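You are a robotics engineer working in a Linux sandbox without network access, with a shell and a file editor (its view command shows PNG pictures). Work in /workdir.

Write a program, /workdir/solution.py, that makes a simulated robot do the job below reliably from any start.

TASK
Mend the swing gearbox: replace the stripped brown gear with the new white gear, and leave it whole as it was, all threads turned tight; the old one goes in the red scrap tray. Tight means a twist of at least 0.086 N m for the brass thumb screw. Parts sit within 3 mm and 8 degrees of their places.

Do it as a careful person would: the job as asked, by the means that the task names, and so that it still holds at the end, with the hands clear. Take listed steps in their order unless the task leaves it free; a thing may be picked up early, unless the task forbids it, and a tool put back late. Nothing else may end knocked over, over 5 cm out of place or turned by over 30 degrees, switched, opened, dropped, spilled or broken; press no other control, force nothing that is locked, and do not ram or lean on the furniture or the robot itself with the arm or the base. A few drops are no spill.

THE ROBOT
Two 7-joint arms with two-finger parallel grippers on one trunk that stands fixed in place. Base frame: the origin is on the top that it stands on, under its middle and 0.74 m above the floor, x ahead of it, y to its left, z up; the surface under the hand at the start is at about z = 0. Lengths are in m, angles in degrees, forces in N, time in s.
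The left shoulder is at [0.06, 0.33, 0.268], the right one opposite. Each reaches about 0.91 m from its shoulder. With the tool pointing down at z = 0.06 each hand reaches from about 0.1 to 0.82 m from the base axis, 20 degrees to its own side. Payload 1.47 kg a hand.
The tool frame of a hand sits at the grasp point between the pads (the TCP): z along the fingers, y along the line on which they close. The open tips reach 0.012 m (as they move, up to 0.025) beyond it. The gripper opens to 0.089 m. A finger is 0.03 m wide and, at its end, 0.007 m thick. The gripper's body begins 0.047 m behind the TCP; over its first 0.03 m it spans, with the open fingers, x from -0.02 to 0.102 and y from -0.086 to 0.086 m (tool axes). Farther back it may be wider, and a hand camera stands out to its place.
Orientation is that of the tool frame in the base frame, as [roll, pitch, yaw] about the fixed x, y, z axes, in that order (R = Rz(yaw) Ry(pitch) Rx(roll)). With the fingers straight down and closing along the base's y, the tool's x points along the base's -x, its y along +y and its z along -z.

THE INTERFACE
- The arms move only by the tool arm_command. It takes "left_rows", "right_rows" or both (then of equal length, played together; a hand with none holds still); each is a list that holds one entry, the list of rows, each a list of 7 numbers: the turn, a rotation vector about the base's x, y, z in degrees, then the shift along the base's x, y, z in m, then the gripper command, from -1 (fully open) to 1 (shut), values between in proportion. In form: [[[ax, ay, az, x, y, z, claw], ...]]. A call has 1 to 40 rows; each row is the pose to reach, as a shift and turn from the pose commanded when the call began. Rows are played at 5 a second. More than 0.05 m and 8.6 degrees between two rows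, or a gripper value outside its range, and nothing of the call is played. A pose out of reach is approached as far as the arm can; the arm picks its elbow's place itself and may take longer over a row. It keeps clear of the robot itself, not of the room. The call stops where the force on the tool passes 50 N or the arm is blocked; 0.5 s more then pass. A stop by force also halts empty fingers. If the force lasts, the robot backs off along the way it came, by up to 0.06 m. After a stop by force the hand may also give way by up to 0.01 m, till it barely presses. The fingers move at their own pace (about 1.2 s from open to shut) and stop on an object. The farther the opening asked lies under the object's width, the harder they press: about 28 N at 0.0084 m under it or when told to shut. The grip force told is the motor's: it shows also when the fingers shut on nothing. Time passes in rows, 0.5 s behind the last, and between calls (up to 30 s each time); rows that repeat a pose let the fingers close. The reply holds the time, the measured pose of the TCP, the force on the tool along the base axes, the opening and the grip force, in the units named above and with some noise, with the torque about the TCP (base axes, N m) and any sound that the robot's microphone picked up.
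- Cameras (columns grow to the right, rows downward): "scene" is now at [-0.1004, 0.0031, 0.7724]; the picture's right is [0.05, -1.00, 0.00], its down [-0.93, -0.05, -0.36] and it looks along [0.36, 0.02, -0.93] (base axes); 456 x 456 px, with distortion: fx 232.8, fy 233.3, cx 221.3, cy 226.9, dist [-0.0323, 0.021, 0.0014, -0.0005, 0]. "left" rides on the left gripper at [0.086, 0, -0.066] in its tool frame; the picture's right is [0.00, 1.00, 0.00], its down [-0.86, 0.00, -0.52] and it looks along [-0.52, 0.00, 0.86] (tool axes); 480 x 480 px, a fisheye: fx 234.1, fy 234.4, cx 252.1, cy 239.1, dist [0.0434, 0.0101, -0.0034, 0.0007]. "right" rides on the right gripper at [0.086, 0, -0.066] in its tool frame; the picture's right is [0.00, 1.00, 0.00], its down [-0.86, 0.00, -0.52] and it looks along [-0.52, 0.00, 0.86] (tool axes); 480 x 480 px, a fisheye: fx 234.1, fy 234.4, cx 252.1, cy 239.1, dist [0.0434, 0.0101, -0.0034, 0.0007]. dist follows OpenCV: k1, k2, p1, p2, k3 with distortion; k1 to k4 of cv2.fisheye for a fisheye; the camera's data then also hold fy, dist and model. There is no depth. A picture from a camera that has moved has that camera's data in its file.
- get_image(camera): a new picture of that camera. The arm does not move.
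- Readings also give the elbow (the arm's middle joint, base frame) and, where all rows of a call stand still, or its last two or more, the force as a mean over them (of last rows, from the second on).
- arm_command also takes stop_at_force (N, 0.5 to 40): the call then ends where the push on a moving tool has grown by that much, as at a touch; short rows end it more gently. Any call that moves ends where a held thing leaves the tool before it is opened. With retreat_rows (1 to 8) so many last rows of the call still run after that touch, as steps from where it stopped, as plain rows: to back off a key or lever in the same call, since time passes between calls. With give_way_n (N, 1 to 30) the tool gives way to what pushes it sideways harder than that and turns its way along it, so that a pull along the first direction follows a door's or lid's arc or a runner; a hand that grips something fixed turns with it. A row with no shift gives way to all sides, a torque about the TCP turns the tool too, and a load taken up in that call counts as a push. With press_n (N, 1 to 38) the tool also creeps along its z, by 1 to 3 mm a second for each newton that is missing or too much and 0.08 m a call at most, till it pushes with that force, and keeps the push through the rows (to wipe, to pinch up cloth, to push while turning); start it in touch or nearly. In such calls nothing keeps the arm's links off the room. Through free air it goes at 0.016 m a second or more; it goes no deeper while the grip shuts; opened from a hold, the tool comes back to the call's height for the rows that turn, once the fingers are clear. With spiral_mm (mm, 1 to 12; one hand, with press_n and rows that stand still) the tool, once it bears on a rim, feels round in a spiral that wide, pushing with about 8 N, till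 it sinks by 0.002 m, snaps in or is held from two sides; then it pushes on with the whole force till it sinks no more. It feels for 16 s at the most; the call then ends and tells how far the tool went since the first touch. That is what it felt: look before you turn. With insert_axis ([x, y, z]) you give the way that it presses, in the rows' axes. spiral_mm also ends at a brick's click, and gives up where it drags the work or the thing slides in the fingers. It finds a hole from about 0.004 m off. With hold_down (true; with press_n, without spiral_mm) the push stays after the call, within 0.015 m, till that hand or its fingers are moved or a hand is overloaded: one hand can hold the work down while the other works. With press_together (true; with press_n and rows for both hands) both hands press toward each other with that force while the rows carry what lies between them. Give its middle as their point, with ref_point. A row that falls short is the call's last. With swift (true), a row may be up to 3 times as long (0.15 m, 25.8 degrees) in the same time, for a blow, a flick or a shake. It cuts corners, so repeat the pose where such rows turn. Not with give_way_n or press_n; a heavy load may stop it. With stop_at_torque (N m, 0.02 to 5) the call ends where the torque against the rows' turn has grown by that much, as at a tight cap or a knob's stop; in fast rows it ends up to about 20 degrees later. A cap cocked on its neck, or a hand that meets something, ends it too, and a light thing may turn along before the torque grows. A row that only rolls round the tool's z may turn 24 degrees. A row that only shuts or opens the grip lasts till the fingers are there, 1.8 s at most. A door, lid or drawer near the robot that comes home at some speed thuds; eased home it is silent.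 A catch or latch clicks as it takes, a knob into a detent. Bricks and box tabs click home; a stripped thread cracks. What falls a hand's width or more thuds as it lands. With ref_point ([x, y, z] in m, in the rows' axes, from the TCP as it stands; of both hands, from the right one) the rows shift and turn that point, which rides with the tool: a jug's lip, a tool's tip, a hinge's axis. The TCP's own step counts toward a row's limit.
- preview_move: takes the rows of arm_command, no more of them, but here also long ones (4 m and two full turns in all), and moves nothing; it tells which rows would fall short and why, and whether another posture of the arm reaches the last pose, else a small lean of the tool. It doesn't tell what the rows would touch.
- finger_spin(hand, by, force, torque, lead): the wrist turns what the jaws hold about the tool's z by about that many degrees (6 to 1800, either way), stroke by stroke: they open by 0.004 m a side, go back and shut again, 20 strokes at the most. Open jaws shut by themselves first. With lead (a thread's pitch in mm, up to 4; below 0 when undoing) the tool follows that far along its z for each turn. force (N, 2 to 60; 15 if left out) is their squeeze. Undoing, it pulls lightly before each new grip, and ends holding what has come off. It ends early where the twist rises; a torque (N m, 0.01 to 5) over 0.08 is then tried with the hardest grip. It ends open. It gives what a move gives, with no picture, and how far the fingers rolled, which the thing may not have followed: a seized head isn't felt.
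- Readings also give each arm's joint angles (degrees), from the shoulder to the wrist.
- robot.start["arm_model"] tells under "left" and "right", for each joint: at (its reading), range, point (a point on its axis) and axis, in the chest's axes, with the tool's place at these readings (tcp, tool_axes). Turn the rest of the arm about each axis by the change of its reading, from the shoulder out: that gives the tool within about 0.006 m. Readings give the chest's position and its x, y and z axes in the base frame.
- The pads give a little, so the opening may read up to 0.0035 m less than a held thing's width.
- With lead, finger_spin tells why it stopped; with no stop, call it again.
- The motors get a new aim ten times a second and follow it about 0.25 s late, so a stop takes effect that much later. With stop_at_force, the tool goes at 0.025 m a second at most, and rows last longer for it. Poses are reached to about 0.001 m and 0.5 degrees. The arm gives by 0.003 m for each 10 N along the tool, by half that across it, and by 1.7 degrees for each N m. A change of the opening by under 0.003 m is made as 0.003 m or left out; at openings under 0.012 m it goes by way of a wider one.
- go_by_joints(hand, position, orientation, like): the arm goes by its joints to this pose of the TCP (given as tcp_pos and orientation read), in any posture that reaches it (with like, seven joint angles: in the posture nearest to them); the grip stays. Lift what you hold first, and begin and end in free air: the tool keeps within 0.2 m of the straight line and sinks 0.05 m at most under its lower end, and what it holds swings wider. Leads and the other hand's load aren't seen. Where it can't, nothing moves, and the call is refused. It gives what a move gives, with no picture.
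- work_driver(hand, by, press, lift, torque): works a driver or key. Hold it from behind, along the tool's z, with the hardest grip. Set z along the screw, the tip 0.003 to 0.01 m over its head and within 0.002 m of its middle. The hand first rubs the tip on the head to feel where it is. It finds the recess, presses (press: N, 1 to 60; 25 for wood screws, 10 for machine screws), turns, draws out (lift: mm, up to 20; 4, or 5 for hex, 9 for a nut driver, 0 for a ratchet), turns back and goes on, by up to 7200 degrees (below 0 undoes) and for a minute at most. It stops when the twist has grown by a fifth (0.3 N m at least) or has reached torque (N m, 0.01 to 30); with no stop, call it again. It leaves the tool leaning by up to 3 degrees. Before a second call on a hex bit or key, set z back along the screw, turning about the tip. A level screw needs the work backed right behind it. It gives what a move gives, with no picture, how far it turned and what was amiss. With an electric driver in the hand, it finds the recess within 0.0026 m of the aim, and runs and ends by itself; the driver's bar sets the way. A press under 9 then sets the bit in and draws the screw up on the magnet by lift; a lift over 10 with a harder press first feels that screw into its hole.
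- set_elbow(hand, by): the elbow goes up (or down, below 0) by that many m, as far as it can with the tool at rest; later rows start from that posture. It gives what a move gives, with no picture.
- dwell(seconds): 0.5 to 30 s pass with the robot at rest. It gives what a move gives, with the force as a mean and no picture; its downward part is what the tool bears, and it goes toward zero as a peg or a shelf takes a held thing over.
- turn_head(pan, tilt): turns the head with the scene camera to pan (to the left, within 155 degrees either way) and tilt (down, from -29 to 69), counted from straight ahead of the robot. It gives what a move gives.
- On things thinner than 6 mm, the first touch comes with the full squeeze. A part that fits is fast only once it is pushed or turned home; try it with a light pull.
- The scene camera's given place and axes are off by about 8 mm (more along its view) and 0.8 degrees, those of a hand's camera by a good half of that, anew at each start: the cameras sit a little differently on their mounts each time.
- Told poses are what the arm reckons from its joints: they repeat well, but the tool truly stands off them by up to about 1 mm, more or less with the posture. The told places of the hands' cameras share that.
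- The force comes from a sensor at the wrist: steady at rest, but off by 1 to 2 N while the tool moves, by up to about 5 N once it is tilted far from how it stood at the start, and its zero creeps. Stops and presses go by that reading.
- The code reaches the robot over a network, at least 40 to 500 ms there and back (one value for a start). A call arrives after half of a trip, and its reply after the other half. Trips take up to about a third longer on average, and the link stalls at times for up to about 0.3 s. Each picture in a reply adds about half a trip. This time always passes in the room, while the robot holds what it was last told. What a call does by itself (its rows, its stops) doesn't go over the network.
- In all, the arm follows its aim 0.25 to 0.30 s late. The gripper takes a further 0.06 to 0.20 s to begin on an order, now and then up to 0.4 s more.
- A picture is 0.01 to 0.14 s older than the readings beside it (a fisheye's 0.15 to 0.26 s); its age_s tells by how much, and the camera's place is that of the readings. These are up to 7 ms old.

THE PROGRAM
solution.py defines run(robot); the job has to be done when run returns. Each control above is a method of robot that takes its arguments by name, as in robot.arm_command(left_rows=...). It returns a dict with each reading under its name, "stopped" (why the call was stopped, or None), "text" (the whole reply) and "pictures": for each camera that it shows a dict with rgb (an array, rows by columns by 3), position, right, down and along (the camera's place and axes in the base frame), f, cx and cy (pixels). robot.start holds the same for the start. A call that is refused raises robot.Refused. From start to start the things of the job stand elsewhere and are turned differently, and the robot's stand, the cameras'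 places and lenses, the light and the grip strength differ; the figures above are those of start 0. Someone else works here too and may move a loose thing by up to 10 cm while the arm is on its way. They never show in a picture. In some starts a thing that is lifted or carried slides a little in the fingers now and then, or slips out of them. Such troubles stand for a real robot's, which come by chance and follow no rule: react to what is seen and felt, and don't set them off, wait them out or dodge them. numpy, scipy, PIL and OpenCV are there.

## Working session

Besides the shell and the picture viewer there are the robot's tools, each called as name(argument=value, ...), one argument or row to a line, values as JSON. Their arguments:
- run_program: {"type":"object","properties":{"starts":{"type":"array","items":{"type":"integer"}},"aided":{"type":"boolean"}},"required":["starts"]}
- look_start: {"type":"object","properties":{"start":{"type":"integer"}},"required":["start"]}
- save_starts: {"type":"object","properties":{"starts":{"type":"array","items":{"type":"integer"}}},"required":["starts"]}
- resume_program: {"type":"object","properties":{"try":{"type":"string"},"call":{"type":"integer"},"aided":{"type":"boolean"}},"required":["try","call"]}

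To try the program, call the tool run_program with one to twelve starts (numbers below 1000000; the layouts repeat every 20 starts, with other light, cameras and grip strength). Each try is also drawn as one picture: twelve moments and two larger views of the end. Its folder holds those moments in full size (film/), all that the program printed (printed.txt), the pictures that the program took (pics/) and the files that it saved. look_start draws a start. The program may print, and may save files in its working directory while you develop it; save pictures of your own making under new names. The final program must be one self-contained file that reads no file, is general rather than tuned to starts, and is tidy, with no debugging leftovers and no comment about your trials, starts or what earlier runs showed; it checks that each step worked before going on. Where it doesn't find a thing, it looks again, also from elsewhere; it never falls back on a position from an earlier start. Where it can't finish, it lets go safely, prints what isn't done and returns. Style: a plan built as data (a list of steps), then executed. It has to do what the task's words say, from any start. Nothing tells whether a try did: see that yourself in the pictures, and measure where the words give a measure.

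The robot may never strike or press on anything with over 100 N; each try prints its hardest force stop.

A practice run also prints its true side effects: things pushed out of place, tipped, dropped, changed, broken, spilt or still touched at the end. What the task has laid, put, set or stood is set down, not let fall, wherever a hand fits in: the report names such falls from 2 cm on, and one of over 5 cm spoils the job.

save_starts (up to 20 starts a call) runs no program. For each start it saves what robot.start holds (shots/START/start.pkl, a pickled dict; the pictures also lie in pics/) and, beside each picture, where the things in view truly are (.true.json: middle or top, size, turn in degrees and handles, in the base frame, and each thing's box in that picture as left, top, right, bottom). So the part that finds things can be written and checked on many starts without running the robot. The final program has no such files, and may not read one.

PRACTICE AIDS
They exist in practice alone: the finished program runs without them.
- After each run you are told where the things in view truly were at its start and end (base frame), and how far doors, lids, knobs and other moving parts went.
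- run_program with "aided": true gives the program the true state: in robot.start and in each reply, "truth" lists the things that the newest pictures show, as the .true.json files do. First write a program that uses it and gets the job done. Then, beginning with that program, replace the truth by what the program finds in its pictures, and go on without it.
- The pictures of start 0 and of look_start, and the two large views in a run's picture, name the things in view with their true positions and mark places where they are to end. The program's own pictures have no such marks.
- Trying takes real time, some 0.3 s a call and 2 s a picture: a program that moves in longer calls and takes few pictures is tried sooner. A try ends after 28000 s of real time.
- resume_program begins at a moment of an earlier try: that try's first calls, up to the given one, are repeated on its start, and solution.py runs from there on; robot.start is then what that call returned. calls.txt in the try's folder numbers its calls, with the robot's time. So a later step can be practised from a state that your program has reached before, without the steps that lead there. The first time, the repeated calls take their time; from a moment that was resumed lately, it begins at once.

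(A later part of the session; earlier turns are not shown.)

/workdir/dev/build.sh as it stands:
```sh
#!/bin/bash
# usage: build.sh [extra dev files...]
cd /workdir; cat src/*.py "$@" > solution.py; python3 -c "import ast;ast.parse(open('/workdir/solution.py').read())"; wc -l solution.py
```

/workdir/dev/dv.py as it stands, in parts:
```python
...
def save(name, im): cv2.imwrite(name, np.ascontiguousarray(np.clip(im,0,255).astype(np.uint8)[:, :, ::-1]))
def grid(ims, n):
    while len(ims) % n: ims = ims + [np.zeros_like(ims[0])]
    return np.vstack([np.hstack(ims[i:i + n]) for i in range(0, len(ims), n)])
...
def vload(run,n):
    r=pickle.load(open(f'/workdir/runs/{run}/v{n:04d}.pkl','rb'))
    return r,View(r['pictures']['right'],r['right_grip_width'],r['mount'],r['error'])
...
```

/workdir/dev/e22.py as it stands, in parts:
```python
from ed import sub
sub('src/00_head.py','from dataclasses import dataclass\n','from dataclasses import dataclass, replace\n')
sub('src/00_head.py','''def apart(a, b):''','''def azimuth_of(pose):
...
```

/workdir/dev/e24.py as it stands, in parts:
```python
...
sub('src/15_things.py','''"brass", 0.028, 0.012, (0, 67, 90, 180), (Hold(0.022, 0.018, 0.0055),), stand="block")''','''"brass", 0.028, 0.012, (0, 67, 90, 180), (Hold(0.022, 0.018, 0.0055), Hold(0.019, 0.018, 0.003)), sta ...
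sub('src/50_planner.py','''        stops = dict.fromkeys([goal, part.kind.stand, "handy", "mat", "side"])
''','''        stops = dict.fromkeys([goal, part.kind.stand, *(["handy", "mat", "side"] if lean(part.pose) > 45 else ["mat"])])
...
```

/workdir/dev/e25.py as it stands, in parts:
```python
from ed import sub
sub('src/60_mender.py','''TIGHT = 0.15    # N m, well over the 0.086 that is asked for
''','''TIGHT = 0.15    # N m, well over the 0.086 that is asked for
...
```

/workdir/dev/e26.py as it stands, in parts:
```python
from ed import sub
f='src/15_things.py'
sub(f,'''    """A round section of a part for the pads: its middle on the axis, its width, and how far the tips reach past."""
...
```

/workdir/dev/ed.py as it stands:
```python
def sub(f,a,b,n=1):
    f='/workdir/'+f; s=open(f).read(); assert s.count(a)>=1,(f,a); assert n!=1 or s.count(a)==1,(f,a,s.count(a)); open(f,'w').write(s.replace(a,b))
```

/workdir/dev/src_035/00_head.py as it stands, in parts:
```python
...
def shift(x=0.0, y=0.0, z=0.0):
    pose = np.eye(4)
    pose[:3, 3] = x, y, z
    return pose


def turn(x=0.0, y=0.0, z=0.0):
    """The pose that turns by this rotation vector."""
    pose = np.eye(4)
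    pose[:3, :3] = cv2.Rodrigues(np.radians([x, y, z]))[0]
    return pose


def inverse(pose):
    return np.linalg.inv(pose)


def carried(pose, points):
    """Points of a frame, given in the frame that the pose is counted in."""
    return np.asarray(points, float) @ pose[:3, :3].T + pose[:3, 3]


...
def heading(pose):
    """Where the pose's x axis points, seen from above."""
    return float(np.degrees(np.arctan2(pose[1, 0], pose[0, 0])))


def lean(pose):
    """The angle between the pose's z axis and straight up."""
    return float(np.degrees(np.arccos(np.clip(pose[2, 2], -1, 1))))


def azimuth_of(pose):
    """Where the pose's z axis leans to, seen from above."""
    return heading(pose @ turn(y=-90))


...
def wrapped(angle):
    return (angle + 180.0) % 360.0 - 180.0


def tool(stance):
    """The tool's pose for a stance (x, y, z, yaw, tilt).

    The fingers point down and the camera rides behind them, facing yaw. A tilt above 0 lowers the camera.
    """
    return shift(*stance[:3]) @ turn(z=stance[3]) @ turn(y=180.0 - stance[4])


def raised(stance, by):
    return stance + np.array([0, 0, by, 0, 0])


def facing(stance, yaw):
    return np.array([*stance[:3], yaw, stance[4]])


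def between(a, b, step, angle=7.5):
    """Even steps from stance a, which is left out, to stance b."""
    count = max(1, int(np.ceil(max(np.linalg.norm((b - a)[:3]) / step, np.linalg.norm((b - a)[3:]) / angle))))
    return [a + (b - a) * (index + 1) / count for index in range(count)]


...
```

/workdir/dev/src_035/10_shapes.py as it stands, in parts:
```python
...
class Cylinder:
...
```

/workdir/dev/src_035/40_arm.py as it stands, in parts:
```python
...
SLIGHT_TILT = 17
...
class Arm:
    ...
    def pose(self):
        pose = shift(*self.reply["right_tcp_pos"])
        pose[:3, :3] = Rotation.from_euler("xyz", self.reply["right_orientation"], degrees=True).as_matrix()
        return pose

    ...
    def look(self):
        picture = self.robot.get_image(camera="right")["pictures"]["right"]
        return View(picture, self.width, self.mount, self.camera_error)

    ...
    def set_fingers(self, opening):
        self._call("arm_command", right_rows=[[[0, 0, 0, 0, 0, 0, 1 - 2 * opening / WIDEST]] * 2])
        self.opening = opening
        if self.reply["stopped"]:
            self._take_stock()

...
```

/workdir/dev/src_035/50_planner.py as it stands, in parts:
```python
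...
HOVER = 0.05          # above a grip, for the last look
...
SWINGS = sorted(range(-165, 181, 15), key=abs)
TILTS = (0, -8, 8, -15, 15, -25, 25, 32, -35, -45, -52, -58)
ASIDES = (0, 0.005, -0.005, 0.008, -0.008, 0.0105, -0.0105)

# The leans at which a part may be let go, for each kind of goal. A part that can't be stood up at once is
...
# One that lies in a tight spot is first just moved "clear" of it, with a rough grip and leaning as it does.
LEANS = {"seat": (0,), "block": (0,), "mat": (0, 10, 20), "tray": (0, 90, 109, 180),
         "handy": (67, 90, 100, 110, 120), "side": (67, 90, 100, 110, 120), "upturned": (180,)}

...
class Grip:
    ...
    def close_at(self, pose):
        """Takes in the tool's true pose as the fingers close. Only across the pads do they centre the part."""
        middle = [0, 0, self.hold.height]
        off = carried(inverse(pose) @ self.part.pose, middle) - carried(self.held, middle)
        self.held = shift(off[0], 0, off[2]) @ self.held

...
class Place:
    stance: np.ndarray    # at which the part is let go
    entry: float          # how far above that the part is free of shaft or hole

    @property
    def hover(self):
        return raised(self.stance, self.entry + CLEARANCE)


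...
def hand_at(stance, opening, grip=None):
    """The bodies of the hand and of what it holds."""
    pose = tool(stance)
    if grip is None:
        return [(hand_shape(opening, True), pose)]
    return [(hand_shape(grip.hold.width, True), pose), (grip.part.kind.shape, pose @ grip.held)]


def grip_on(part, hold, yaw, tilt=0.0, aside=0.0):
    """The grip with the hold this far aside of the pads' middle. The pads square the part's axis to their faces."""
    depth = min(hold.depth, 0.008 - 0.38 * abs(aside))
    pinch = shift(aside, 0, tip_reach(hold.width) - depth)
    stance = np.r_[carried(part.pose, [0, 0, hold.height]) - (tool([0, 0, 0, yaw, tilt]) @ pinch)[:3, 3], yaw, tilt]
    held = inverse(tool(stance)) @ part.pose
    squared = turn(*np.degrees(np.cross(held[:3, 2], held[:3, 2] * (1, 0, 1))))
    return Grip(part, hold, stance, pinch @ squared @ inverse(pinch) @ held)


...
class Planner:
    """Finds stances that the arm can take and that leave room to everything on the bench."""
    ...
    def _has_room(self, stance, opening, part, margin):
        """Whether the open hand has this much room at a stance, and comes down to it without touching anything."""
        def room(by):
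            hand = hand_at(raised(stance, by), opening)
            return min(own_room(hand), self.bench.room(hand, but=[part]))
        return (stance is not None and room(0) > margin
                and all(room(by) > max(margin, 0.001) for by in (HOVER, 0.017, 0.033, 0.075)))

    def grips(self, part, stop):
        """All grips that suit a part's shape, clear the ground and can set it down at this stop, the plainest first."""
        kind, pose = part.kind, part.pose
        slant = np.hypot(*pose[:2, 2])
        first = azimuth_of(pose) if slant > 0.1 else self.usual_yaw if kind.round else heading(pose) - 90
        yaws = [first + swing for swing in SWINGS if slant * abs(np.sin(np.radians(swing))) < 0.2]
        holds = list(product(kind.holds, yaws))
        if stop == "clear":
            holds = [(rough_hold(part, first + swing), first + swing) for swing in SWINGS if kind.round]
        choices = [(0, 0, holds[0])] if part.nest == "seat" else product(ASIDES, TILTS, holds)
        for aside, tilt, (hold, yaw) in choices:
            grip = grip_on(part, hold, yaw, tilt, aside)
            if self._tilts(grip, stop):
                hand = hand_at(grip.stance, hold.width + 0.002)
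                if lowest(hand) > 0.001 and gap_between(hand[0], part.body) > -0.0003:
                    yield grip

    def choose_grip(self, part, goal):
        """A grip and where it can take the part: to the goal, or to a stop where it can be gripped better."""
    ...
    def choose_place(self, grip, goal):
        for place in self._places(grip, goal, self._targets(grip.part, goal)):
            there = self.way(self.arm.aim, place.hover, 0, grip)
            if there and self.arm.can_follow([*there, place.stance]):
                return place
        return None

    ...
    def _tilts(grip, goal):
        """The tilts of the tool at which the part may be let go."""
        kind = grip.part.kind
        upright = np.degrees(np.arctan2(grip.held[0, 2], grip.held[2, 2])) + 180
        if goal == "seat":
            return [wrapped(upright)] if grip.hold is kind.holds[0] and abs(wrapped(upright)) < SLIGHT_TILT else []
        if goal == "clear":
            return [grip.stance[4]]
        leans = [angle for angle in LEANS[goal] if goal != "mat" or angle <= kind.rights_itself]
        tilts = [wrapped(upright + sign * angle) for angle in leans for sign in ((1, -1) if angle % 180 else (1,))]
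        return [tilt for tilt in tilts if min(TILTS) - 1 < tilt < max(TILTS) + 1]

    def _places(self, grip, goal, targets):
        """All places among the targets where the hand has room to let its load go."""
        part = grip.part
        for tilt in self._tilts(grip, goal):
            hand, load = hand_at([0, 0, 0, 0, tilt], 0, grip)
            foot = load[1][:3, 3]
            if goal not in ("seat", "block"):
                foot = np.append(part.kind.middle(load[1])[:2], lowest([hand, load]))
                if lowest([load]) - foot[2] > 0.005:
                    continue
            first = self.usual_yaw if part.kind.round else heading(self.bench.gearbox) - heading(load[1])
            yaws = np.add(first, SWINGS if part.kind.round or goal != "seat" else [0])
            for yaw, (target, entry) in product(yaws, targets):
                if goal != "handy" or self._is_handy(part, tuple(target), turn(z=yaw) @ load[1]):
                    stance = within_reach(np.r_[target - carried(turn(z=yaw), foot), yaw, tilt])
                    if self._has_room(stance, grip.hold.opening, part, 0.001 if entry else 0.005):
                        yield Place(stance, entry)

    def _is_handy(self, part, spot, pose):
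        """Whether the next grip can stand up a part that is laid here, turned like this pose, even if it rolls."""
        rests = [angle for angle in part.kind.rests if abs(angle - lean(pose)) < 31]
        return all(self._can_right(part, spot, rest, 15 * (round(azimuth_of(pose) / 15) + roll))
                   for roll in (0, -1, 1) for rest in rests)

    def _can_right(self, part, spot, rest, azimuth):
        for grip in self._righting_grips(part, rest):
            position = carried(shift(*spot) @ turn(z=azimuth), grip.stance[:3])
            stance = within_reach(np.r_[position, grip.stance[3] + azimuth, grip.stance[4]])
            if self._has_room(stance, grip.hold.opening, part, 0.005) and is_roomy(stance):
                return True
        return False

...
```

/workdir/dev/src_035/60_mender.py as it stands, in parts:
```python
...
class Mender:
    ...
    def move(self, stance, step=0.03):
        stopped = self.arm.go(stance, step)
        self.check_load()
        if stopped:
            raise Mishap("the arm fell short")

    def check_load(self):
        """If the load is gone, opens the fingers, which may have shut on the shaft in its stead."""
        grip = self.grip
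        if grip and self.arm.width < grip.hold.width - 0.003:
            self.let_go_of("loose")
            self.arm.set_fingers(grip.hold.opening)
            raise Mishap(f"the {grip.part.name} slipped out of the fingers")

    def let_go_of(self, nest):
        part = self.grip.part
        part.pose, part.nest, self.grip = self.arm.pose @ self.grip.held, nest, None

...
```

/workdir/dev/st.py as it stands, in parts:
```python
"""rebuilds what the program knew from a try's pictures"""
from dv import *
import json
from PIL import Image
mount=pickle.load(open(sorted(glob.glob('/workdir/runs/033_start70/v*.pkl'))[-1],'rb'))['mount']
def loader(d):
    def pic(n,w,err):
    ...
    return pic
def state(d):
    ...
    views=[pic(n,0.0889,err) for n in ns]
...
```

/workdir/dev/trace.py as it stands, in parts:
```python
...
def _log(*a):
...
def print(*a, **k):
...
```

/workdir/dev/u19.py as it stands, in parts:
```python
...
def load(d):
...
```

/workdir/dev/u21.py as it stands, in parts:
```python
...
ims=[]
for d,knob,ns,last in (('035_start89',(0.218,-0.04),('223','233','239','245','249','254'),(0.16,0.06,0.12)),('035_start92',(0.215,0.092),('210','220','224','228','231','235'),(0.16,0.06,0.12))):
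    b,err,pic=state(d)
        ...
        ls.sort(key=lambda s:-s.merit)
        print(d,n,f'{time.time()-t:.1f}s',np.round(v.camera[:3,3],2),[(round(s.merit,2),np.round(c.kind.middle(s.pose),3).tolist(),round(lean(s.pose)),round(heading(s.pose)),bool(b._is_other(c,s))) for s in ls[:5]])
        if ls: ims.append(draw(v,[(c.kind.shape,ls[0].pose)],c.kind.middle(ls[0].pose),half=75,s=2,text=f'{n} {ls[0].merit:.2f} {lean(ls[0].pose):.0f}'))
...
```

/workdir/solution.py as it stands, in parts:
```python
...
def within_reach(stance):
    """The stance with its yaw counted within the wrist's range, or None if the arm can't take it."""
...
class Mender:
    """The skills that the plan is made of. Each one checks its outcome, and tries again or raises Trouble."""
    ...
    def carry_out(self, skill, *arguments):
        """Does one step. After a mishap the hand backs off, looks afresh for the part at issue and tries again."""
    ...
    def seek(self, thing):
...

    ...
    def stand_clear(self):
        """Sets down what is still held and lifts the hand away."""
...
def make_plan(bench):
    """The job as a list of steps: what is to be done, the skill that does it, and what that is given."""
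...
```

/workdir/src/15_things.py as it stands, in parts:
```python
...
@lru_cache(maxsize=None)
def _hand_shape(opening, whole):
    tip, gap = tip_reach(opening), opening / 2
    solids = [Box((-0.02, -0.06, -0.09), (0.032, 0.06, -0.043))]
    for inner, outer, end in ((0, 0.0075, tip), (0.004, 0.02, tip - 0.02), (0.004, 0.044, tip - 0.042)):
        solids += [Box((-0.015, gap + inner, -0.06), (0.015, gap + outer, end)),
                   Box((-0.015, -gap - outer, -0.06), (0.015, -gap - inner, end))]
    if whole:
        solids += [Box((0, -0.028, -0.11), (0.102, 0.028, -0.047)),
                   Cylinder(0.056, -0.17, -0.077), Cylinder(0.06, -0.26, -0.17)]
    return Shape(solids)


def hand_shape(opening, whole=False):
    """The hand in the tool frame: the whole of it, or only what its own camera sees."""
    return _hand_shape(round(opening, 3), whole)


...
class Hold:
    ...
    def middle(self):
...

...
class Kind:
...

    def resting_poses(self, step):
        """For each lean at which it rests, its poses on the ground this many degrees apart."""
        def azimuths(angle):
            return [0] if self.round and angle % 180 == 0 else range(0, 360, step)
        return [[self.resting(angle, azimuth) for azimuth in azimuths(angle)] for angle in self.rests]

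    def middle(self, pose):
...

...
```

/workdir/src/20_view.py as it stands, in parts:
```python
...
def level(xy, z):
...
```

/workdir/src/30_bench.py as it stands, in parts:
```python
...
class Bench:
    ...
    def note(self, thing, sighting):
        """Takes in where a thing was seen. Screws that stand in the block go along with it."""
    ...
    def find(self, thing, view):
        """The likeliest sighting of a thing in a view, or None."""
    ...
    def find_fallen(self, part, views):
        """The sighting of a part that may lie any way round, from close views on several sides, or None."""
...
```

View /workdir/dev/x.png

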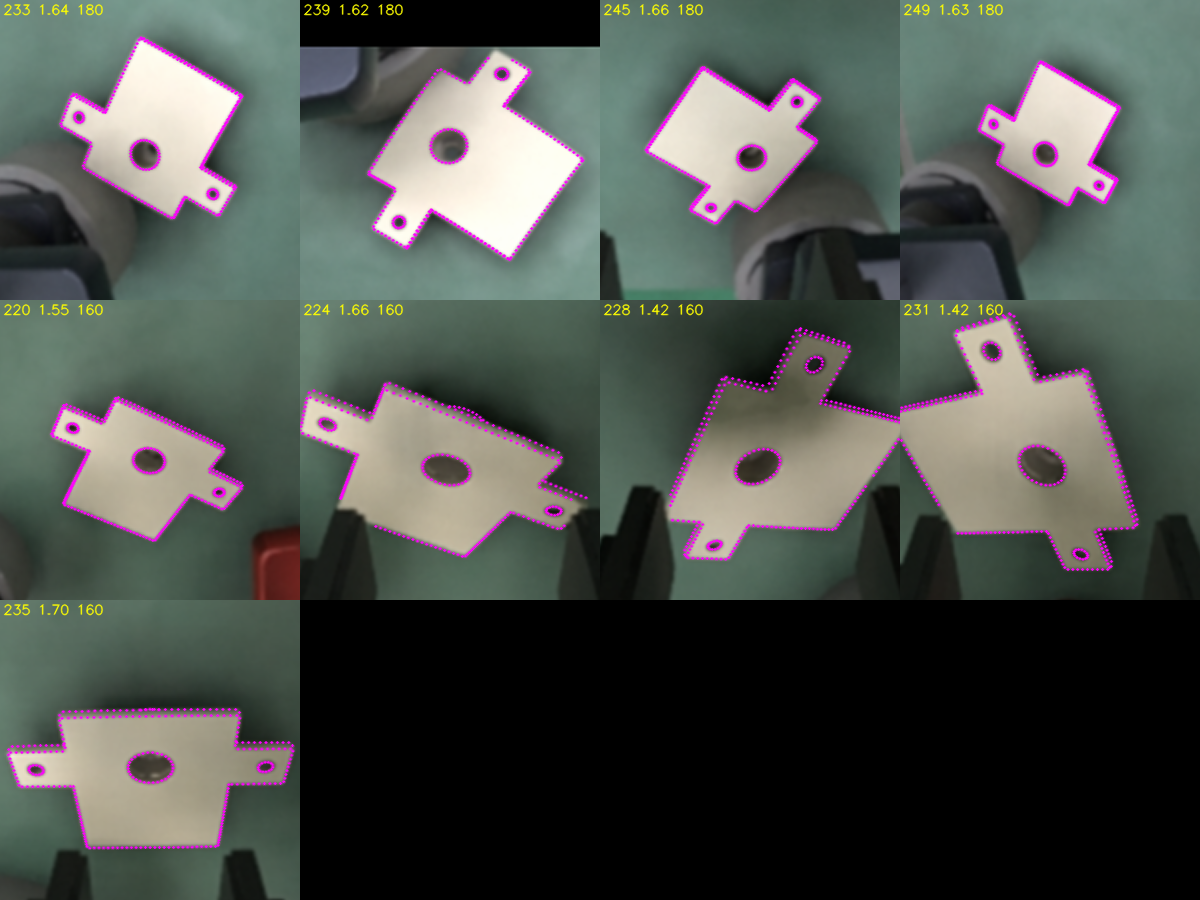

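```bash
cd /workdir/dev; cat > e27.py <<'EOF'
from ed import sub
f='src/50_planner.py'
sub(f,'''TILTS = (0, -8, 8, -15, 15, -25, 25, 32, -35, -45, -52, -58)
''','''TILTS = (0, -8, 8, -15, 15, -25, 25, 32, -35, -45, -52, -58)
PLATE_TILTS = (*TILTS, 38, -72)  # a plate that is held by its edges keeps the hand higher
''')
sub(f,'''LEANS = {"seat": (0,), "block": (0,), "mat": (0, 10, 20), "tray": (0, 90, 109, 180),
''','''LEANS = {"seat": (0,), "block": (0,), "mat": (0, 10, 20, 55, 65, 70, 75), "tray": (0, 90, 109, 180),
''')
sub(f,'''        middle = [0, 0, self.hold.height]
        off = carried(inverse(pose) @ self.part.pose, middle) - carried(self.held, middle)
''','''        off = carried(inverse(pose) @ self.part.pose, self.hold.middle) - carried(self.held, self.hold.middle)
''')
sub(f,'''    pose = tool(stance)
    if grip is None:
        return [(hand_shape(opening, True), pose)]
    return [(hand_shape(grip.hold.width, True), pose), (grip.part.kind.shape, pose @ grip.held)]
''','''    pose = tool(stance)
    hand = hand_shape(opening if grip is None else grip.hold.width, whole=True, level=stance[4] < min(TILTS) - 1)
    return [(hand, pose)] if grip is None else [(hand, pose), (grip.part.kind.shape, pose @ grip.held)]
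''')
sub(f,'''    stance = np.r_[carried(part.pose, [0, 0, hold.height]) - (tool''','''    stance = np.r_[carried(part.pose, hold.middle) - (tool''')
sub(f,'''        holds = list(product(kind.holds, yaws))
''','''        holds = [(hold, yaw) for hold, yaw in product(kind.holds, yaws)
                 if not hold.along or abs(turn(z=yaw)[:3, 1] @ pose[:3, 0]) > 0.98]
''')
sub(f,'''        choices = [(0, 0, holds[0])] if part.nest == "seat" else product(ASIDES, TILTS, holds)
''','''        tilts = TILTS if kind.round else PLATE_TILTS
        choices = [(0, 0, holds[0])] if part.nest == "seat" else product(ASIDES, tilts, holds)
''')
sub(f,'''        leans = [angle for angle in LEANS[goal] if goal != "mat" or angle <= kind.rights_itself]
        tilts = [wrapped(upright + sign * angle) for angle in leans for sign in ((1, -1) if angle % 180 else (1,))]
        return [tilt for tilt in tilts if min(TILTS) - 1 < tilt < max(TILTS) + 1]
''','''        leans = [angle for angle in LEANS[goal] if (angle <= kind.rights_itself if goal == "mat" else kind.near(angle))]
        tilts = [wrapped(upright + sign * angle) for angle in leans for sign in ((1, -1) if angle % 180 else (1,))]
        span = PLATE_TILTS if grip.hold.along else TILTS
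        return [tilt for tilt in tilts if min(span) - 1 < tilt < max(span) + 1]
''')
sub(f,'''        rests = [angle for angle in part.kind.rests if abs(angle - lean(pose)) < 31]
        return all(self._can_right(part, spot, rest, 15 * (round(azimuth_of(pose) / 15) + roll))
                   for roll in (0, -1, 1) for rest in rests)
''','''        return all(self._can_right(part, spot, rest, 15 * (round(azimuth_of(pose) / 15) + roll))
                   for roll in (0, -1, 1) for rest in part.kind.rests_near(lean(pose)))
''')
sub(f,'''        leans = [angle for angle in LEANS[goal] if (angle <= kind.rights_itself if goal == "mat" else kind.near(angle))]
''','''        leans = [angle for angle in LEANS[goal]
                 if (angle <= kind.rights_itself if goal == "mat" else kind.rests_near(angle))]
''')
f='src/15_things.py'
sub(f,'''    def resting_poses(self, step):
''','''    def rests_near(self, lean_angle):
        """The leans at which it may come to lie when it is let go at this one."""
        return [angle for angle in self.rests if abs(angle - lean_angle) < 31]

    def resting_poses(self, step):
''')
sub(f,'''def _hand_shape(opening, whole):''','''def _hand_shape(opening, whole, level):''')
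sub(f,'''                   Cylinder(0.056, -0.17, -0.077), Cylinder(0.06, -0.26, -0.17)]
''','''                   Cylinder(0.056, -0.17, -0.077), Cylinder(0.06, -0.26, -0.17)]
    if level:
        solids += [Cylinder(0.05, -0.3, -0.2, x=-0.076)]
''')
sub(f,'''def hand_shape(opening, whole=False):
    """The hand in the tool frame: the whole of it, or only what its own camera sees."""
    return _hand_shape(round(opening, 3), whole)
''','''def hand_shape(opening, whole=False, level=False):
    """The hand in the tool frame: the whole of it, or only what its own camera sees.

    Where the fingers lie nearly level, the wrist's elbow may hang below them.
    """
    return _hand_shape(round(opening, 3), whole, level)
''')
f='src/60_mender.py'
sub(f,'''                arm.set_fingers(grip.hold.opening)
                self.move(raised(arm.aim, HOVER), 0.01)
                return True
''','''                arm.set_fingers(grip.hold.opening)
                if goal == "mat" and lean(part.pose) > 45:
                    self.move(arm.aim - np.r_[0.04 * arm.pose[:3, 2], 0, 0], 0.004)
                self.move(raised(arm.aim, HOVER), 0.01)
                return True
''')
EOF
python3 e27.py; cat > u22.py <<'EOF'
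from st import *
import time
class A:
    aim=np.array([0.2,0.0,0.15,-90.,0])
    def can_follow(self,c): return True
for d,knob,ns in (('035_start89',(0.218,-0.04),('239','245','233')),('035_start92',(0.215,0.092),('224','228','231'))):
    b,err,pic=state(d)
    b.knob.pose,b.knob.nest=shift(*knob),'loose'
    c=b.cover; c.pose,c.nest,c.doubted=shift(0.16,0.06,0.12),'loose',True
    b.note(c,b.find(c,pic(ns[0]))); t=time.time()
    s=b.find_fallen(c,[pic(n) for n in ns]); b.note(c,s)
    print(d,f'{time.time()-t:.1f}s',round(s.merit,2),np.round(c.kind.middle(s.pose),4),round(lean(s.pose),1),round(heading(s.pose),1),round(azimuth_of(s.pose)))
    p=Planner(b,A())
    for k in range(2):
        t=time.time()
        g,stop=p.choose_grip(c,'seat'); print(f'{time.time()-t:.1f}s',stop,np.round(g.stance,3),g.hold)
        c.nest='hand'; p.arm.aim=g.stance; t=time.time()
        pl=p.choose_place(g,stop); c.pose=tool(pl.stance)@g.held; print(f'  {time.time()-t:.1f}s',np.round(pl.stance,3),'lean',round(lean(c.pose)),'axis at',np.round(c.pose[:3,3],3))
        c.nest='fallen'; p.arm.aim=raised(pl.stance,0.05)
        if stop=='mat': break
EOF
python3 u22.py
```

```text
035_start89 6.5s 1.73 [0.0682 0.0406 0.0085] 180.0 -34.4 -98
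0.9s mat [ 9.30000e-02  7.70000e-02  2.90000e-02 -1.24437e+02  3.80000e+01] Hold(height=0.0015, width=0.056, depth=0.004, along=-0.033)
  0.4s [ 4.3200e-01 -2.7800e-01  5.9000e-02 -9.0482e+01 -7.2000e+01] lean 70 axis at [ 0.432 -0.252  0.022]
035_start92 6.0s 1.78 [0.1178 0.076  0.0121] 160.0 156.0 66
0.7s mat [ 1.04000e-01  4.60000e-02  2.70000e-02 -1.14039e+02  2.50000e+01] Hold(height=0.0015, width=0.056, depth=0.004, along=-0.033)
  1.0s [ 1.1600e-01  1.3000e-01  2.4000e-02  4.5205e+01 -6.0000e+01] lean 75 axis at [0.11  0.124 0.053]
```

```bash
cd /workdir/dev; cat > mkstate.py <<'EOF'
from st import *
import sys
d=sys.argv[1]; knob=[float(v) for v in sys.argv[2:4]]
b,err,pic=state(d)
b.knob.pose,b.knob.nest,b.knob.firm=shift(*knob),'loose',False
pickle.dump(dict(gearbox=b.gearbox,clutter=b.clutter,err=err,things=[(t.pose,t.nest,t.firm) for t in b.things]),open(f'/workdir/dev/state_{d}.pkl','wb'))
EOF
python3 mkstate.py 035_start89 0.218 -0.04; python3 mkstate.py 035_start92 0.215 0.092
cat > resume.py <<'EOF'

# ======================================================================== development: goes on from a saved state
import os as _os
def _restore(robot):
    class R:
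        def __getattr__(self, n): return getattr(robot, n)
    r = R(); r.start = {**robot.dwell(seconds=0.5), **{"pictures": robot.get_image(camera="right")["pictures"]}}
    m = Mender(r); s = _STATE
    m.bench.gearbox, m.bench.clutter, m.arm.camera_error = s["gearbox"], s["clutter"], s["err"]
    for t, (p, n, f) in zip(m.bench.things, s["things"]): t.pose, t.nest, t.firm = p, n, f
    m.arm.aim = within_reach(m.arm.aim); m.arm.opening = m.arm.width
    return m
def run(robot):
    m = _restore(robot); c = m.bench.cover
    c.pose, c.nest, c.doubted = shift(*m.arm.aim[:2], 0.1), "loose", True
    try:
        m.seek(c)
        plan = make_plan(m.bench)
        for task, skill, *arguments in plan[4:_LAST]:
            m.carry_out(skill, *arguments); print(f"Done: {task}.")
    except Trouble as t: print("Stopped:", t)
    m.stand_clear()
EOF
cat > mkres.sh <<'EOF'
#!/bin/bash
# usage: mkres.sh state last [dev files]
cd /workdir; s=$1; l=$2; shift; shift
python3 - <<PY
import base64,zlib
open('/tmp/state.py','w').write("\nimport base64 as _b, zlib as _z\n_STATE = _pickle.loads(_z.decompress(_b.b64decode(%r)))\n_LAST = $l\n" % base64.b64encode(zlib.compress(open('/workdir/dev/state_$s.pkl','rb').read())))
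PY
dev/build.sh dev/trace.py /tmp/state.py dev/resume.py "$@"
EOF
chmod +x mkres.sh; ./mkres.sh 035_start92 8; ls -la /workdir/solution.py
```

```text
2016 solution.py
-rw-r--r-- 1 agent agent 118289 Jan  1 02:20 /workdir/solution.py
```

resume_program(
  try="035_start92",
  call=187,
  aided=true,
)

```text
start 92: the program ran to its end; ended at 513 s after 98 calls; force stops 0; side effects: none; picture: runs/036_start92/film.png
truly, at the start (base frame, m): white gear middle [0.316, -0.167, 0.013], turned 156.0 degrees; cream gearbox cover middle [0.323, -0.033, 0.081], turned -90.0 degrees; brass thumb screw middle [0.283, -0.02, 0.081], turned -90.0 degrees; brass thumb screw middle [0.363, -0.02, 0.081], turned -90.0 degrees; black swing knob middle [0.323, -0.02, 0.105], turned -90.0 degrees; red scrap tray top [0.226, -0.017, 0.004], turned 100.0 degrees; screw block middle [0.368, -0.255, 0.009], turned -90.0 degrees; leaflet middle [0.587, -0.015, 0.133], turned -103.0 degrees; red scrap tray middle [0.226, -0.017, 0.012], turned 100.0 degrees; black dimmer knob middle [0.353, 0.395, 0.008], turned -90.0 degrees; cream fan regulator middle [0.273, 0.425, 0.02], turned -90.0 degrees
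truly, at the end (base frame, m): black crank gear middle [0.323, -0.044, 0.055], turned -90.0 degrees; white gear middle [0.323, -0.02, 0.069], turned 155.0 degrees; cream gearbox cover middle [0.094, 0.118, 0.009], turned 3.0 degrees; brass thumb screw middle [0.369, -0.276, 0.024], turned -106.0 degrees; brass thumb screw middle [0.369, -0.233, 0.024], turned -110.0 degrees; black swing knob middle [0.215, 0.092, 0.01], turned -89.0 degrees; stripped brown gear middle [0.224, -0.003, 0.017], turned -74.0 degrees; red scrap tray top [0.226, -0.017, 0.004], turned 100.0 degrees; red scrap tray middle [0.226, -0.017, 0.012], turned 100.0 degrees; white socket module middle [0.273, 0.51, 0.015], turned -90.0 degrees; cream fan regulator middle [0.273, 0.425, 0.02], turned -90.0 degrees; grey dimmer module middle [0.353, 0.52, 0.02], turned -90.0 degrees; blue regulator knob middle [0.353, 0.455, 0.008], turned -55.0 degrees; black dimmer knob middle [0.353, 0.395, 0.008], turned -90.0 degrees; fan switchboard middle [0.333, 0.7, 0.023], turned -90.0 degrees
381 419 460 Stopped: the cover is nowhere to be seen
```

```bash
cd /workdir; grep -v "^   \[" runs/036_start92/trace.txt | cut -c1-220 | tail -60; tail -30 runs/036_start92/trace.txt | cut -c1-220
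```

```text
  find cover loose merit 1.71 at [116.2, 73.0, 20.1] lean 160 heading 156.1 ERR [0.3, -0.8, -0.5] true yaw -114.0 tilt 160
  find_fallen (6.2s) ('cover', 3, 'merit 1.71 at [118.2, 76.2, 12.1] lean 160 az 66 ERR [1.1, -0.2, -0.5] true yaw -114.0 tilt 160')
== Done: lift the cover off.
  choose_grip (0.2s) ('brown gear', [323.8, -20.3, 97.8], [-89.8, 0.0], 0.0133, 'tray')
  find brown gear seat merit 1.99 at [323.9, -20.3, 57.2] lean 0 heading 0.2 ERR [0.9, -0.3, 1.2] true yaw -90.0 tilt 0
  choose_grip (0.1s) ('brown gear', [323.9, -20.3, 99.0], [-89.8, 0.0], 0.0133, 'tray')
  memorise (0.0s) ('brown gear', [0.1, 0.0, 41.8], 'seems', [0.1, 0.2], 0.2, 'ERR [0.2, -0.2, 1.2] true yaw -89.0 tilt 0')
  find scrap tray loose merit 1.93 at [226.2, -16.8, 0.0] lean 0 heading -79.3 ERR [0.2, 0.2, 0.0] true yaw 100.0 tilt 0
  choose_place (0.1s) ('tray', ([223.4, -2.1, 45.6], [-74.8, 0.0]))
  update (0.5s) ('brown gear', [0.1, 0.0, 41.8], 'lean', 0.3, 15.2, 'ERR [1.0, -0.4, 1.4] true yaw -74.0 tilt 0')
  follow (0.0s) ('scrap tray', True, [227.3, -17.9], -79.2, 'ERR [1.3, -0.9, 0.0] true yaw 100.0 tilt 0')
  choose_place (0.1s) ('tray', ([224.5, -3.2, 45.6], [-74.8, 0.0]))
  sink (0.0s) (np.True_, [0.2, -0.1, 1.4])
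  find brown gear loose merit 1.72 at [225.0, -3.3, 4.0] lean 0 heading 90.0 ERR [1.0, -0.3, -0.0] true yaw -74.0 tilt 0
== Done: put the brown gear in the scrap tray.
  choose_grip (0.3s) ('white gear', [317.8, -168.4, 41.8], [-89.8, 0.0], 0.014, 'seat')
  find white gear loose merit 1.71 at [316.1, -167.9, 0.0] lean 0 heading 90.0 ERR [0.1, -0.9, 0.0] true yaw 156.0 tilt 0
  choose_grip (0.1s) ('white gear', [316.1, -167.9, 41.8], [-89.8, 0.0], 0.014, 'seat')
  memorise (0.0s) ('white gear', [0.4, 0.0, 41.7], 'seems', [-0.5, 0.1], 89.9, 'ERR [0.2, -0.8, 0.2] true yaw 156.0 tilt 0')
  choose_place (0.1s) ('seat', ([323.8, -20.8, 97.7], [-89.8, 0.0]))
  update (0.5s) ('white gear', [0.4, 0.0, 41.7], 'lean', 0.3, 90.4, 'ERR [0.3, -0.7, 0.8] true yaw 156.0 tilt 0')
  choose_place (0.0s) ('seat', ([323.8, -20.8, 97.7], [-89.8, -0.0]))
  sink (0.0s) (np.True_, [0.1, -0.0, 0.2])
  find white gear seat merit 2.09 at [323.8, -20.3, 56.0] lean 0 heading 0.2 ERR [0.8, -0.3, 0.0] true yaw 155.0 tilt 0
== Done: fit the white gear.
  choose_grip (0.9s) ('cover', [104.6, 45.8, 26.5], [-114.0, 25.0], 0.056, 'mat')
  find cover fallen merit 2.29 at [116.2, 72.7, 20.1] lean 160 heading 156.0 ERR [0.3, -1.0, -0.5] true yaw -114.0 tilt 160
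  choose_grip (0.6s) ('cover', [103.9, 44.9, 26.5], [-114.0, 25.0], 0.056, 'mat')
  memorise (0.0s) ('cover', [30.6, -0.0, -6.4], 'seems', [-0.8, -0.0], 156.5, 'ERR [0.6, -0.9, -0.5] true yaw -114.0 tilt 160')
  choose_place (1.1s) ('mat', ([116.6, 130.8, 23.7], [45.4, -60.0]))
  update (0.9s) ('cover', [30.6, -0.0, -6.4], 'lean', 75.4, -45.4, 'ERR [0.3, 0.2, -0.4] true yaw -134.0 tilt 76')
  choose_place (0.1s) ('mat', ([116.5, 130.9, 23.7], [46.0, -60.0]))
  sink (0.0s) (np.True_, [0.6, -0.2, 1.4])
  find cover loose merit 1.83 at [80.5, 116.5, 17.0] lean 180 heading -86.4 ERR [-0.2, -0.7, -0.5] true yaw 3.0 tilt 180
== Stopped: the cover is nowhere to be seen
   [73] t466.5 arm_command n10  p[104.4, 45.1, 148.1] o[-179.7, 25.0, 66.3] F[0.1, 0.0, -0.1] Tz0.0 w0.0666 
   [74] t467.7 arm_command n3  p[104.9, 46.0, 76.0] o[-179.8, 25.3, 66.3] F[0.1, -0.4, 0.1] Tz-0.01 w0.0666 
   [75] look
  find cover fallen merit 2.29 at [116.2, 72.7, 20.1] lean 160 heading 156.0 ERR [0.3, -1.0, -0.5] true yaw -114.0 tilt 160
  choose_grip (0.6s) ('cover', [103.9, 44.9, 26.5], [-114.0, 25.0], 0.056, 'mat')
   [77] t471.9 arm_command n1  p[103.8, 45.1, 76.1] o[-179.8, 25.2, 66.3] F[0.2, -0.1, -0.1] Tz-0.01 w0.0666 
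   [78] t476.5 arm_command n20 {'stop_at_force': 4} p[103.7, 45.1, 27.2] o[179.7, 25.0, 65.6] F[0.0, -0.2, -0.1] Tz0.0 w0.0666 
   [79] t478.7 arm_command n2  p[103.7, 45.0, 27.2] o[179.7, 25.0, 65.6] F[0.0, -0.1, -0.2] Tz0.01 w0.056 
   [80] look
  memorise (0.0s) ('cover', [30.6, -0.0, -6.4], 'seems', [-0.8, -0.0], 156.5, 'ERR [0.6, -0.9, -0.5] true yaw -114.0 tilt 160')
  choose_place (1.1s) ('mat', ([116.6, 130.8, 23.7], [45.4, -60.0]))
   [82] t483.2 arm_command n8  p[104.2, 44.9, 87.2] o[179.9, 24.6, 66.1] F[-0.1, -0.1, -0.6] Tz0.01 w0.056 
   [83] t486.4 arm_command n13  p[299.6, -200.4, 87.7] o[-179.9, -0.1, 66.1] F[-0.1, 0.2, -0.5] Tz0.01 w0.056 
   [84] t490.3 arm_command n16  p[299.7, -199.6, 88.1] o[179.9, 0.2, 179.7] F[-0.2, 0.1, -0.7] Tz0.01 w0.056 
   [85] t494.1 arm_command n16  p[117.0, 131.1, 87.5] o[179.9, -60.4, -134.4] F[-0.3, -0.6, 0.3] Tz-0.01 w0.056 
   [86] t496.1 arm_command n7  p[116.6, 130.4, 38.4] o[179.8, -59.6, -134.4] F[-0.4, -0.4, 0.6] Tz0.01 w0.056 
   [87] look
  update (0.9s) ('cover', [30.6, -0.0, -6.4], 'lean', 75.4, -45.4, 'ERR [0.3, 0.2, -0.4] true yaw -134.0 tilt 76')
  choose_place (0.1s) ('mat', ([116.5, 130.9, 23.7], [46.0, -60.0]))
   [89] t498.4 arm_command n2  p[116.1, 130.8, 29.6] o[-179.5, -60.0, -134.5] F[-0.4, -0.4, 0.6] Tz0.0 w0.056 
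   [90] t500.0 arm_command n8 {'stop_at_force': 3} p[117.1, 130.9, 24.9] o[-179.8, -60.1, -134.2] F[-0.4, -0.5, 1.4] Tz0.01 w0.056 stopped in row 5 (right hand): the force on the tool changed by as much as was asked; the
   [91] t501.3 arm_command n10 {'stop_at_force': 3} p[117.1, 130.7, 25.1] o[179.6, -59.7, -133.6] F[-0.4, -0.6, 1.0] Tz0.0 w0.056 stopped in row 3 (right hand): the force on the tool changed by as much as was asked; the 
  sink (0.0s) (np.True_, [0.6, -0.2, 1.4])
   [92] t502.9 arm_command n2  p[117.1, 130.7, 25.0] o[179.6, -59.7, -133.6] F[-0.5, -0.5, 0.6] Tz0.02 w0.0659 
   [93] t505.7 arm_command n11  p[141.0, 155.4, 44.1] o[-179.7, -60.1, -134.2] F[-0.4, -0.5, 0.4] Tz0.0 w0.0659 
   [94] t507.6 arm_command n6  p[141.1, 155.7, 96.0] o[-179.8, -60.1, -134.2] F[-0.4, -0.4, 0.5] Tz0.01 w0.0659 
   [95] look
  find cover loose merit 1.83 at [80.5, 116.5, 17.0] lean 180 heading -86.4 ERR [-0.2, -0.7, -0.5] true yaw 3.0 tilt 180
== Stopped: the cover is nowhere to be seen
   [96] t513.5 arm_command n12  p[141.0, 154.5, 241.8] o[-179.9, -60.0, -134.2] F[-0.6, -0.5, 0.4] Tz0.01 w0.0659 
```

```bash
cd /workdir/dev; ls ../runs/036_start92/ ../runs/036_start92/film | head -50; cat > u23.py <<'EOF'
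from dv import *
run=sys.argv[1]; ims=[]
for n in map(int,sys.argv[2:]):
    r,v=vload(run,n); ims.append(np.clip(v.rgb,0,255).astype(np.uint8))
save('/workdir/dev/x.png',grid(ims,3))
EOF
python3 u23.py 036_start92 80 87 95
```

```text
../runs/036_start92/:
calls.txt
film
film.png
pics
printed.txt
solution.py
trace.txt
v0004.pkl
v0008.pkl
v0011.pkl
v0014.pkl
v0018.pkl
v0025.pkl
v0030.pkl
v0034.pkl
v0041.pkl
v0046.pkl
v0055.pkl
v0059.pkl
v0071.pkl
v0075.pkl
v0080.pkl
v0087.pkl
v0095.pkl

../runs/036_start92/film:
00_0s.png
01_23s.png
02_67s.png
03_93s.png
04_121s.png
05_156s.png
06_188s.png
07_235s.png
08_297s.png
09_367s.png
10_433s.png
11_513s.png
```

View /workdir/dev/x.png

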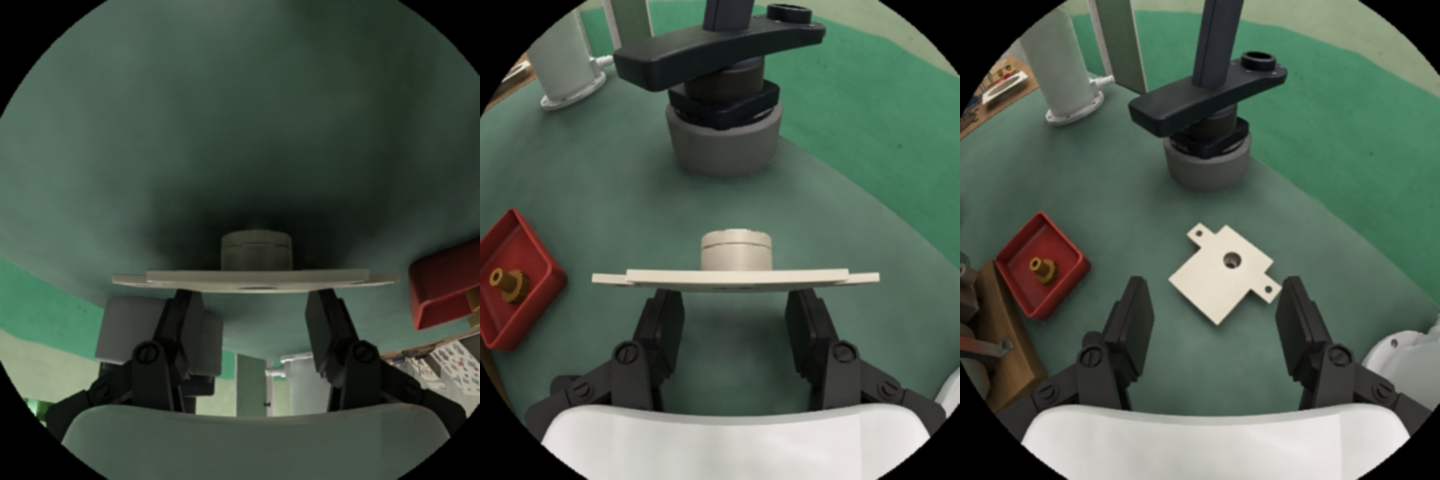

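```bash
cd /workdir/dev; cat > e28.py <<'EOF'
from ed import sub
f='src/60_mender.py'
sub(f,'''                if goal == "mat" and lean(part.pose) > 45:
                    self.move(arm.aim - np.r_[0.04 * arm.pose[:3, 2], 0, 0], 0.004)
''','''                if place.retreat:
                    self.move(drawn_back(arm.aim, place.retreat), 0.004)
''')
f='src/00_head.py'
sub(f,'''def facing(stance, yaw):
''','''def drawn_back(stance, by):
    """The stance of a tilted hand that has drawn its fingers back, level."""
    way = tool(stance)[:2, 2]
    return stance - np.r_[by * way / np.linalg.norm(way), 0, 0, 0]


def facing(stance, yaw):
''')
f='src/50_planner.py'
sub(f,'''    entry: float          # how far above that the part is free of shaft or hole
''','''    entry: float          # how far above that the part is free of shaft or hole
    retreat: float = 0.0  # how far the fingers then draw back from under a part that leans on them
''')
sub(f,'''            yaws = np.add(first, SWINGS if part.kind.round or goal != "seat" else [0])
''','''            yaws = np.add(first, SWINGS if part.kind.round or goal != "seat" else [0])
            retreat = 0.04 * (goal == "mat" and lean(load[1]) > 45 and abs(tilt) > SLIGHT_TILT)
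''')
sub(f,'''                    stance = within_reach(np.r_[target - carried(turn(z=yaw), foot), yaw, tilt])
                    if self._has_room(stance, grip.hold.opening, part, 0.001 if entry else 0.005):
                        yield Place(stance, entry)
''','''                    stance = np.r_[target - carried(turn(z=yaw), foot), yaw, tilt]
                    ends = [within_reach(end) for end in [stance, *([drawn_back(stance, retreat)] if retreat else [])]]
                    if all(self._has_room(end, grip.hold.opening, part, 0.001 if entry else 0.005) for end in ends):
                        yield Place(ends[0], entry, retreat)
''')
EOF
python3 e28.py; cat > watch.py <<'EOF'

# ======================================================================== development: watches a toppling release
_move0 = Mender.move
def _move(self, stance, step=0.03):
    if step == 0.004 and self.grip is None and abs(stance[2] - self.arm.aim[2]) < 1e-6:
        def tell():
            self.arm.look(); _log("== WATCH", [(_r(t["centre"], d=0), t["yaw"], t["tilt"]) for t in _S["truth"] if t.get("name") == _NAMES["cover"]])
        tell()
        for s in between(self.arm.aim, stance, 0.0101):
            _move0(self, s, step); tell()
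        return
    _move0(self, stance, step)
Mender.move = _move
EOF
./mkres.sh 035_start92 8 dev/watch.py
```

```text
2038 solution.py
```

resume_program(
  try="035_start92",
  call=187,
  aided=true,
)

```text
start 92: the program ran to its end; ended at 717 s after 238 calls; force stops 0; side effects: none; picture: runs/037_start92/film.png
truly, at the start (base frame, m): white gear middle [0.316, -0.167, 0.013], turned 156.0 degrees; cream gearbox cover middle [0.323, -0.033, 0.081], turned -90.0 degrees; brass thumb screw middle [0.283, -0.02, 0.081], turned -90.0 degrees; brass thumb screw middle [0.363, -0.02, 0.081], turned -90.0 degrees; black swing knob middle [0.323, -0.02, 0.105], turned -90.0 degrees; red scrap tray top [0.226, -0.017, 0.004], turned 100.0 degrees; screw block middle [0.368, -0.255, 0.009], turned -90.0 degrees; leaflet middle [0.587, -0.015, 0.133], turned -103.0 degrees; red scrap tray middle [0.226, -0.017, 0.012], turned 100.0 degrees; black dimmer knob middle [0.353, 0.395, 0.008], turned -90.0 degrees; cream fan regulator middle [0.273, 0.425, 0.02], turned -90.0 degrees
truly, at the end (base frame, m): black crank gear middle [0.323, -0.044, 0.055], turned -90.0 degrees; white gear middle [0.323, -0.02, 0.069], turned 156.0 degrees; cream gearbox cover middle [0.323, -0.033, 0.081], turned -91.0 degrees; brass thumb screw middle [0.369, -0.276, 0.024], turned -106.0 degrees; brass thumb screw middle [0.369, -0.233, 0.024], turned -110.0 degrees; black swing knob middle [0.215, 0.092, 0.01], turned -89.0 degrees; stripped brown gear middle [0.224, -0.003, 0.017], turned -75.0 degrees; red scrap tray top [0.226, -0.017, 0.004], turned 100.0 degrees; red scrap tray middle [0.226, -0.017, 0.012], turned 100.0 degrees; leaflet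 middle [0.587, -0.015, 0.133], turned -103.0 degrees; white socket module middle [0.273, 0.51, 0.015], turned -90.0 degrees; cream fan regulator middle [0.273, 0.425, 0.02], turned -90.0 degrees; screw block middle [0.368, -0.255, 0.009], turned -90.0 degrees; grey dimmer module middle [0.353, 0.52, 0.02], turned -90.0 degrees; blue regulator knob middle [0.353, 0.455, 0.008], turned -55.0 degrees; black dimmer knob middle [0.353, 0.395, 0.008], turned -90.0 degrees
382 418 455 The cover isn't where it was. Looking for it.
The cover isn't where it was. Looking for it.
712
```

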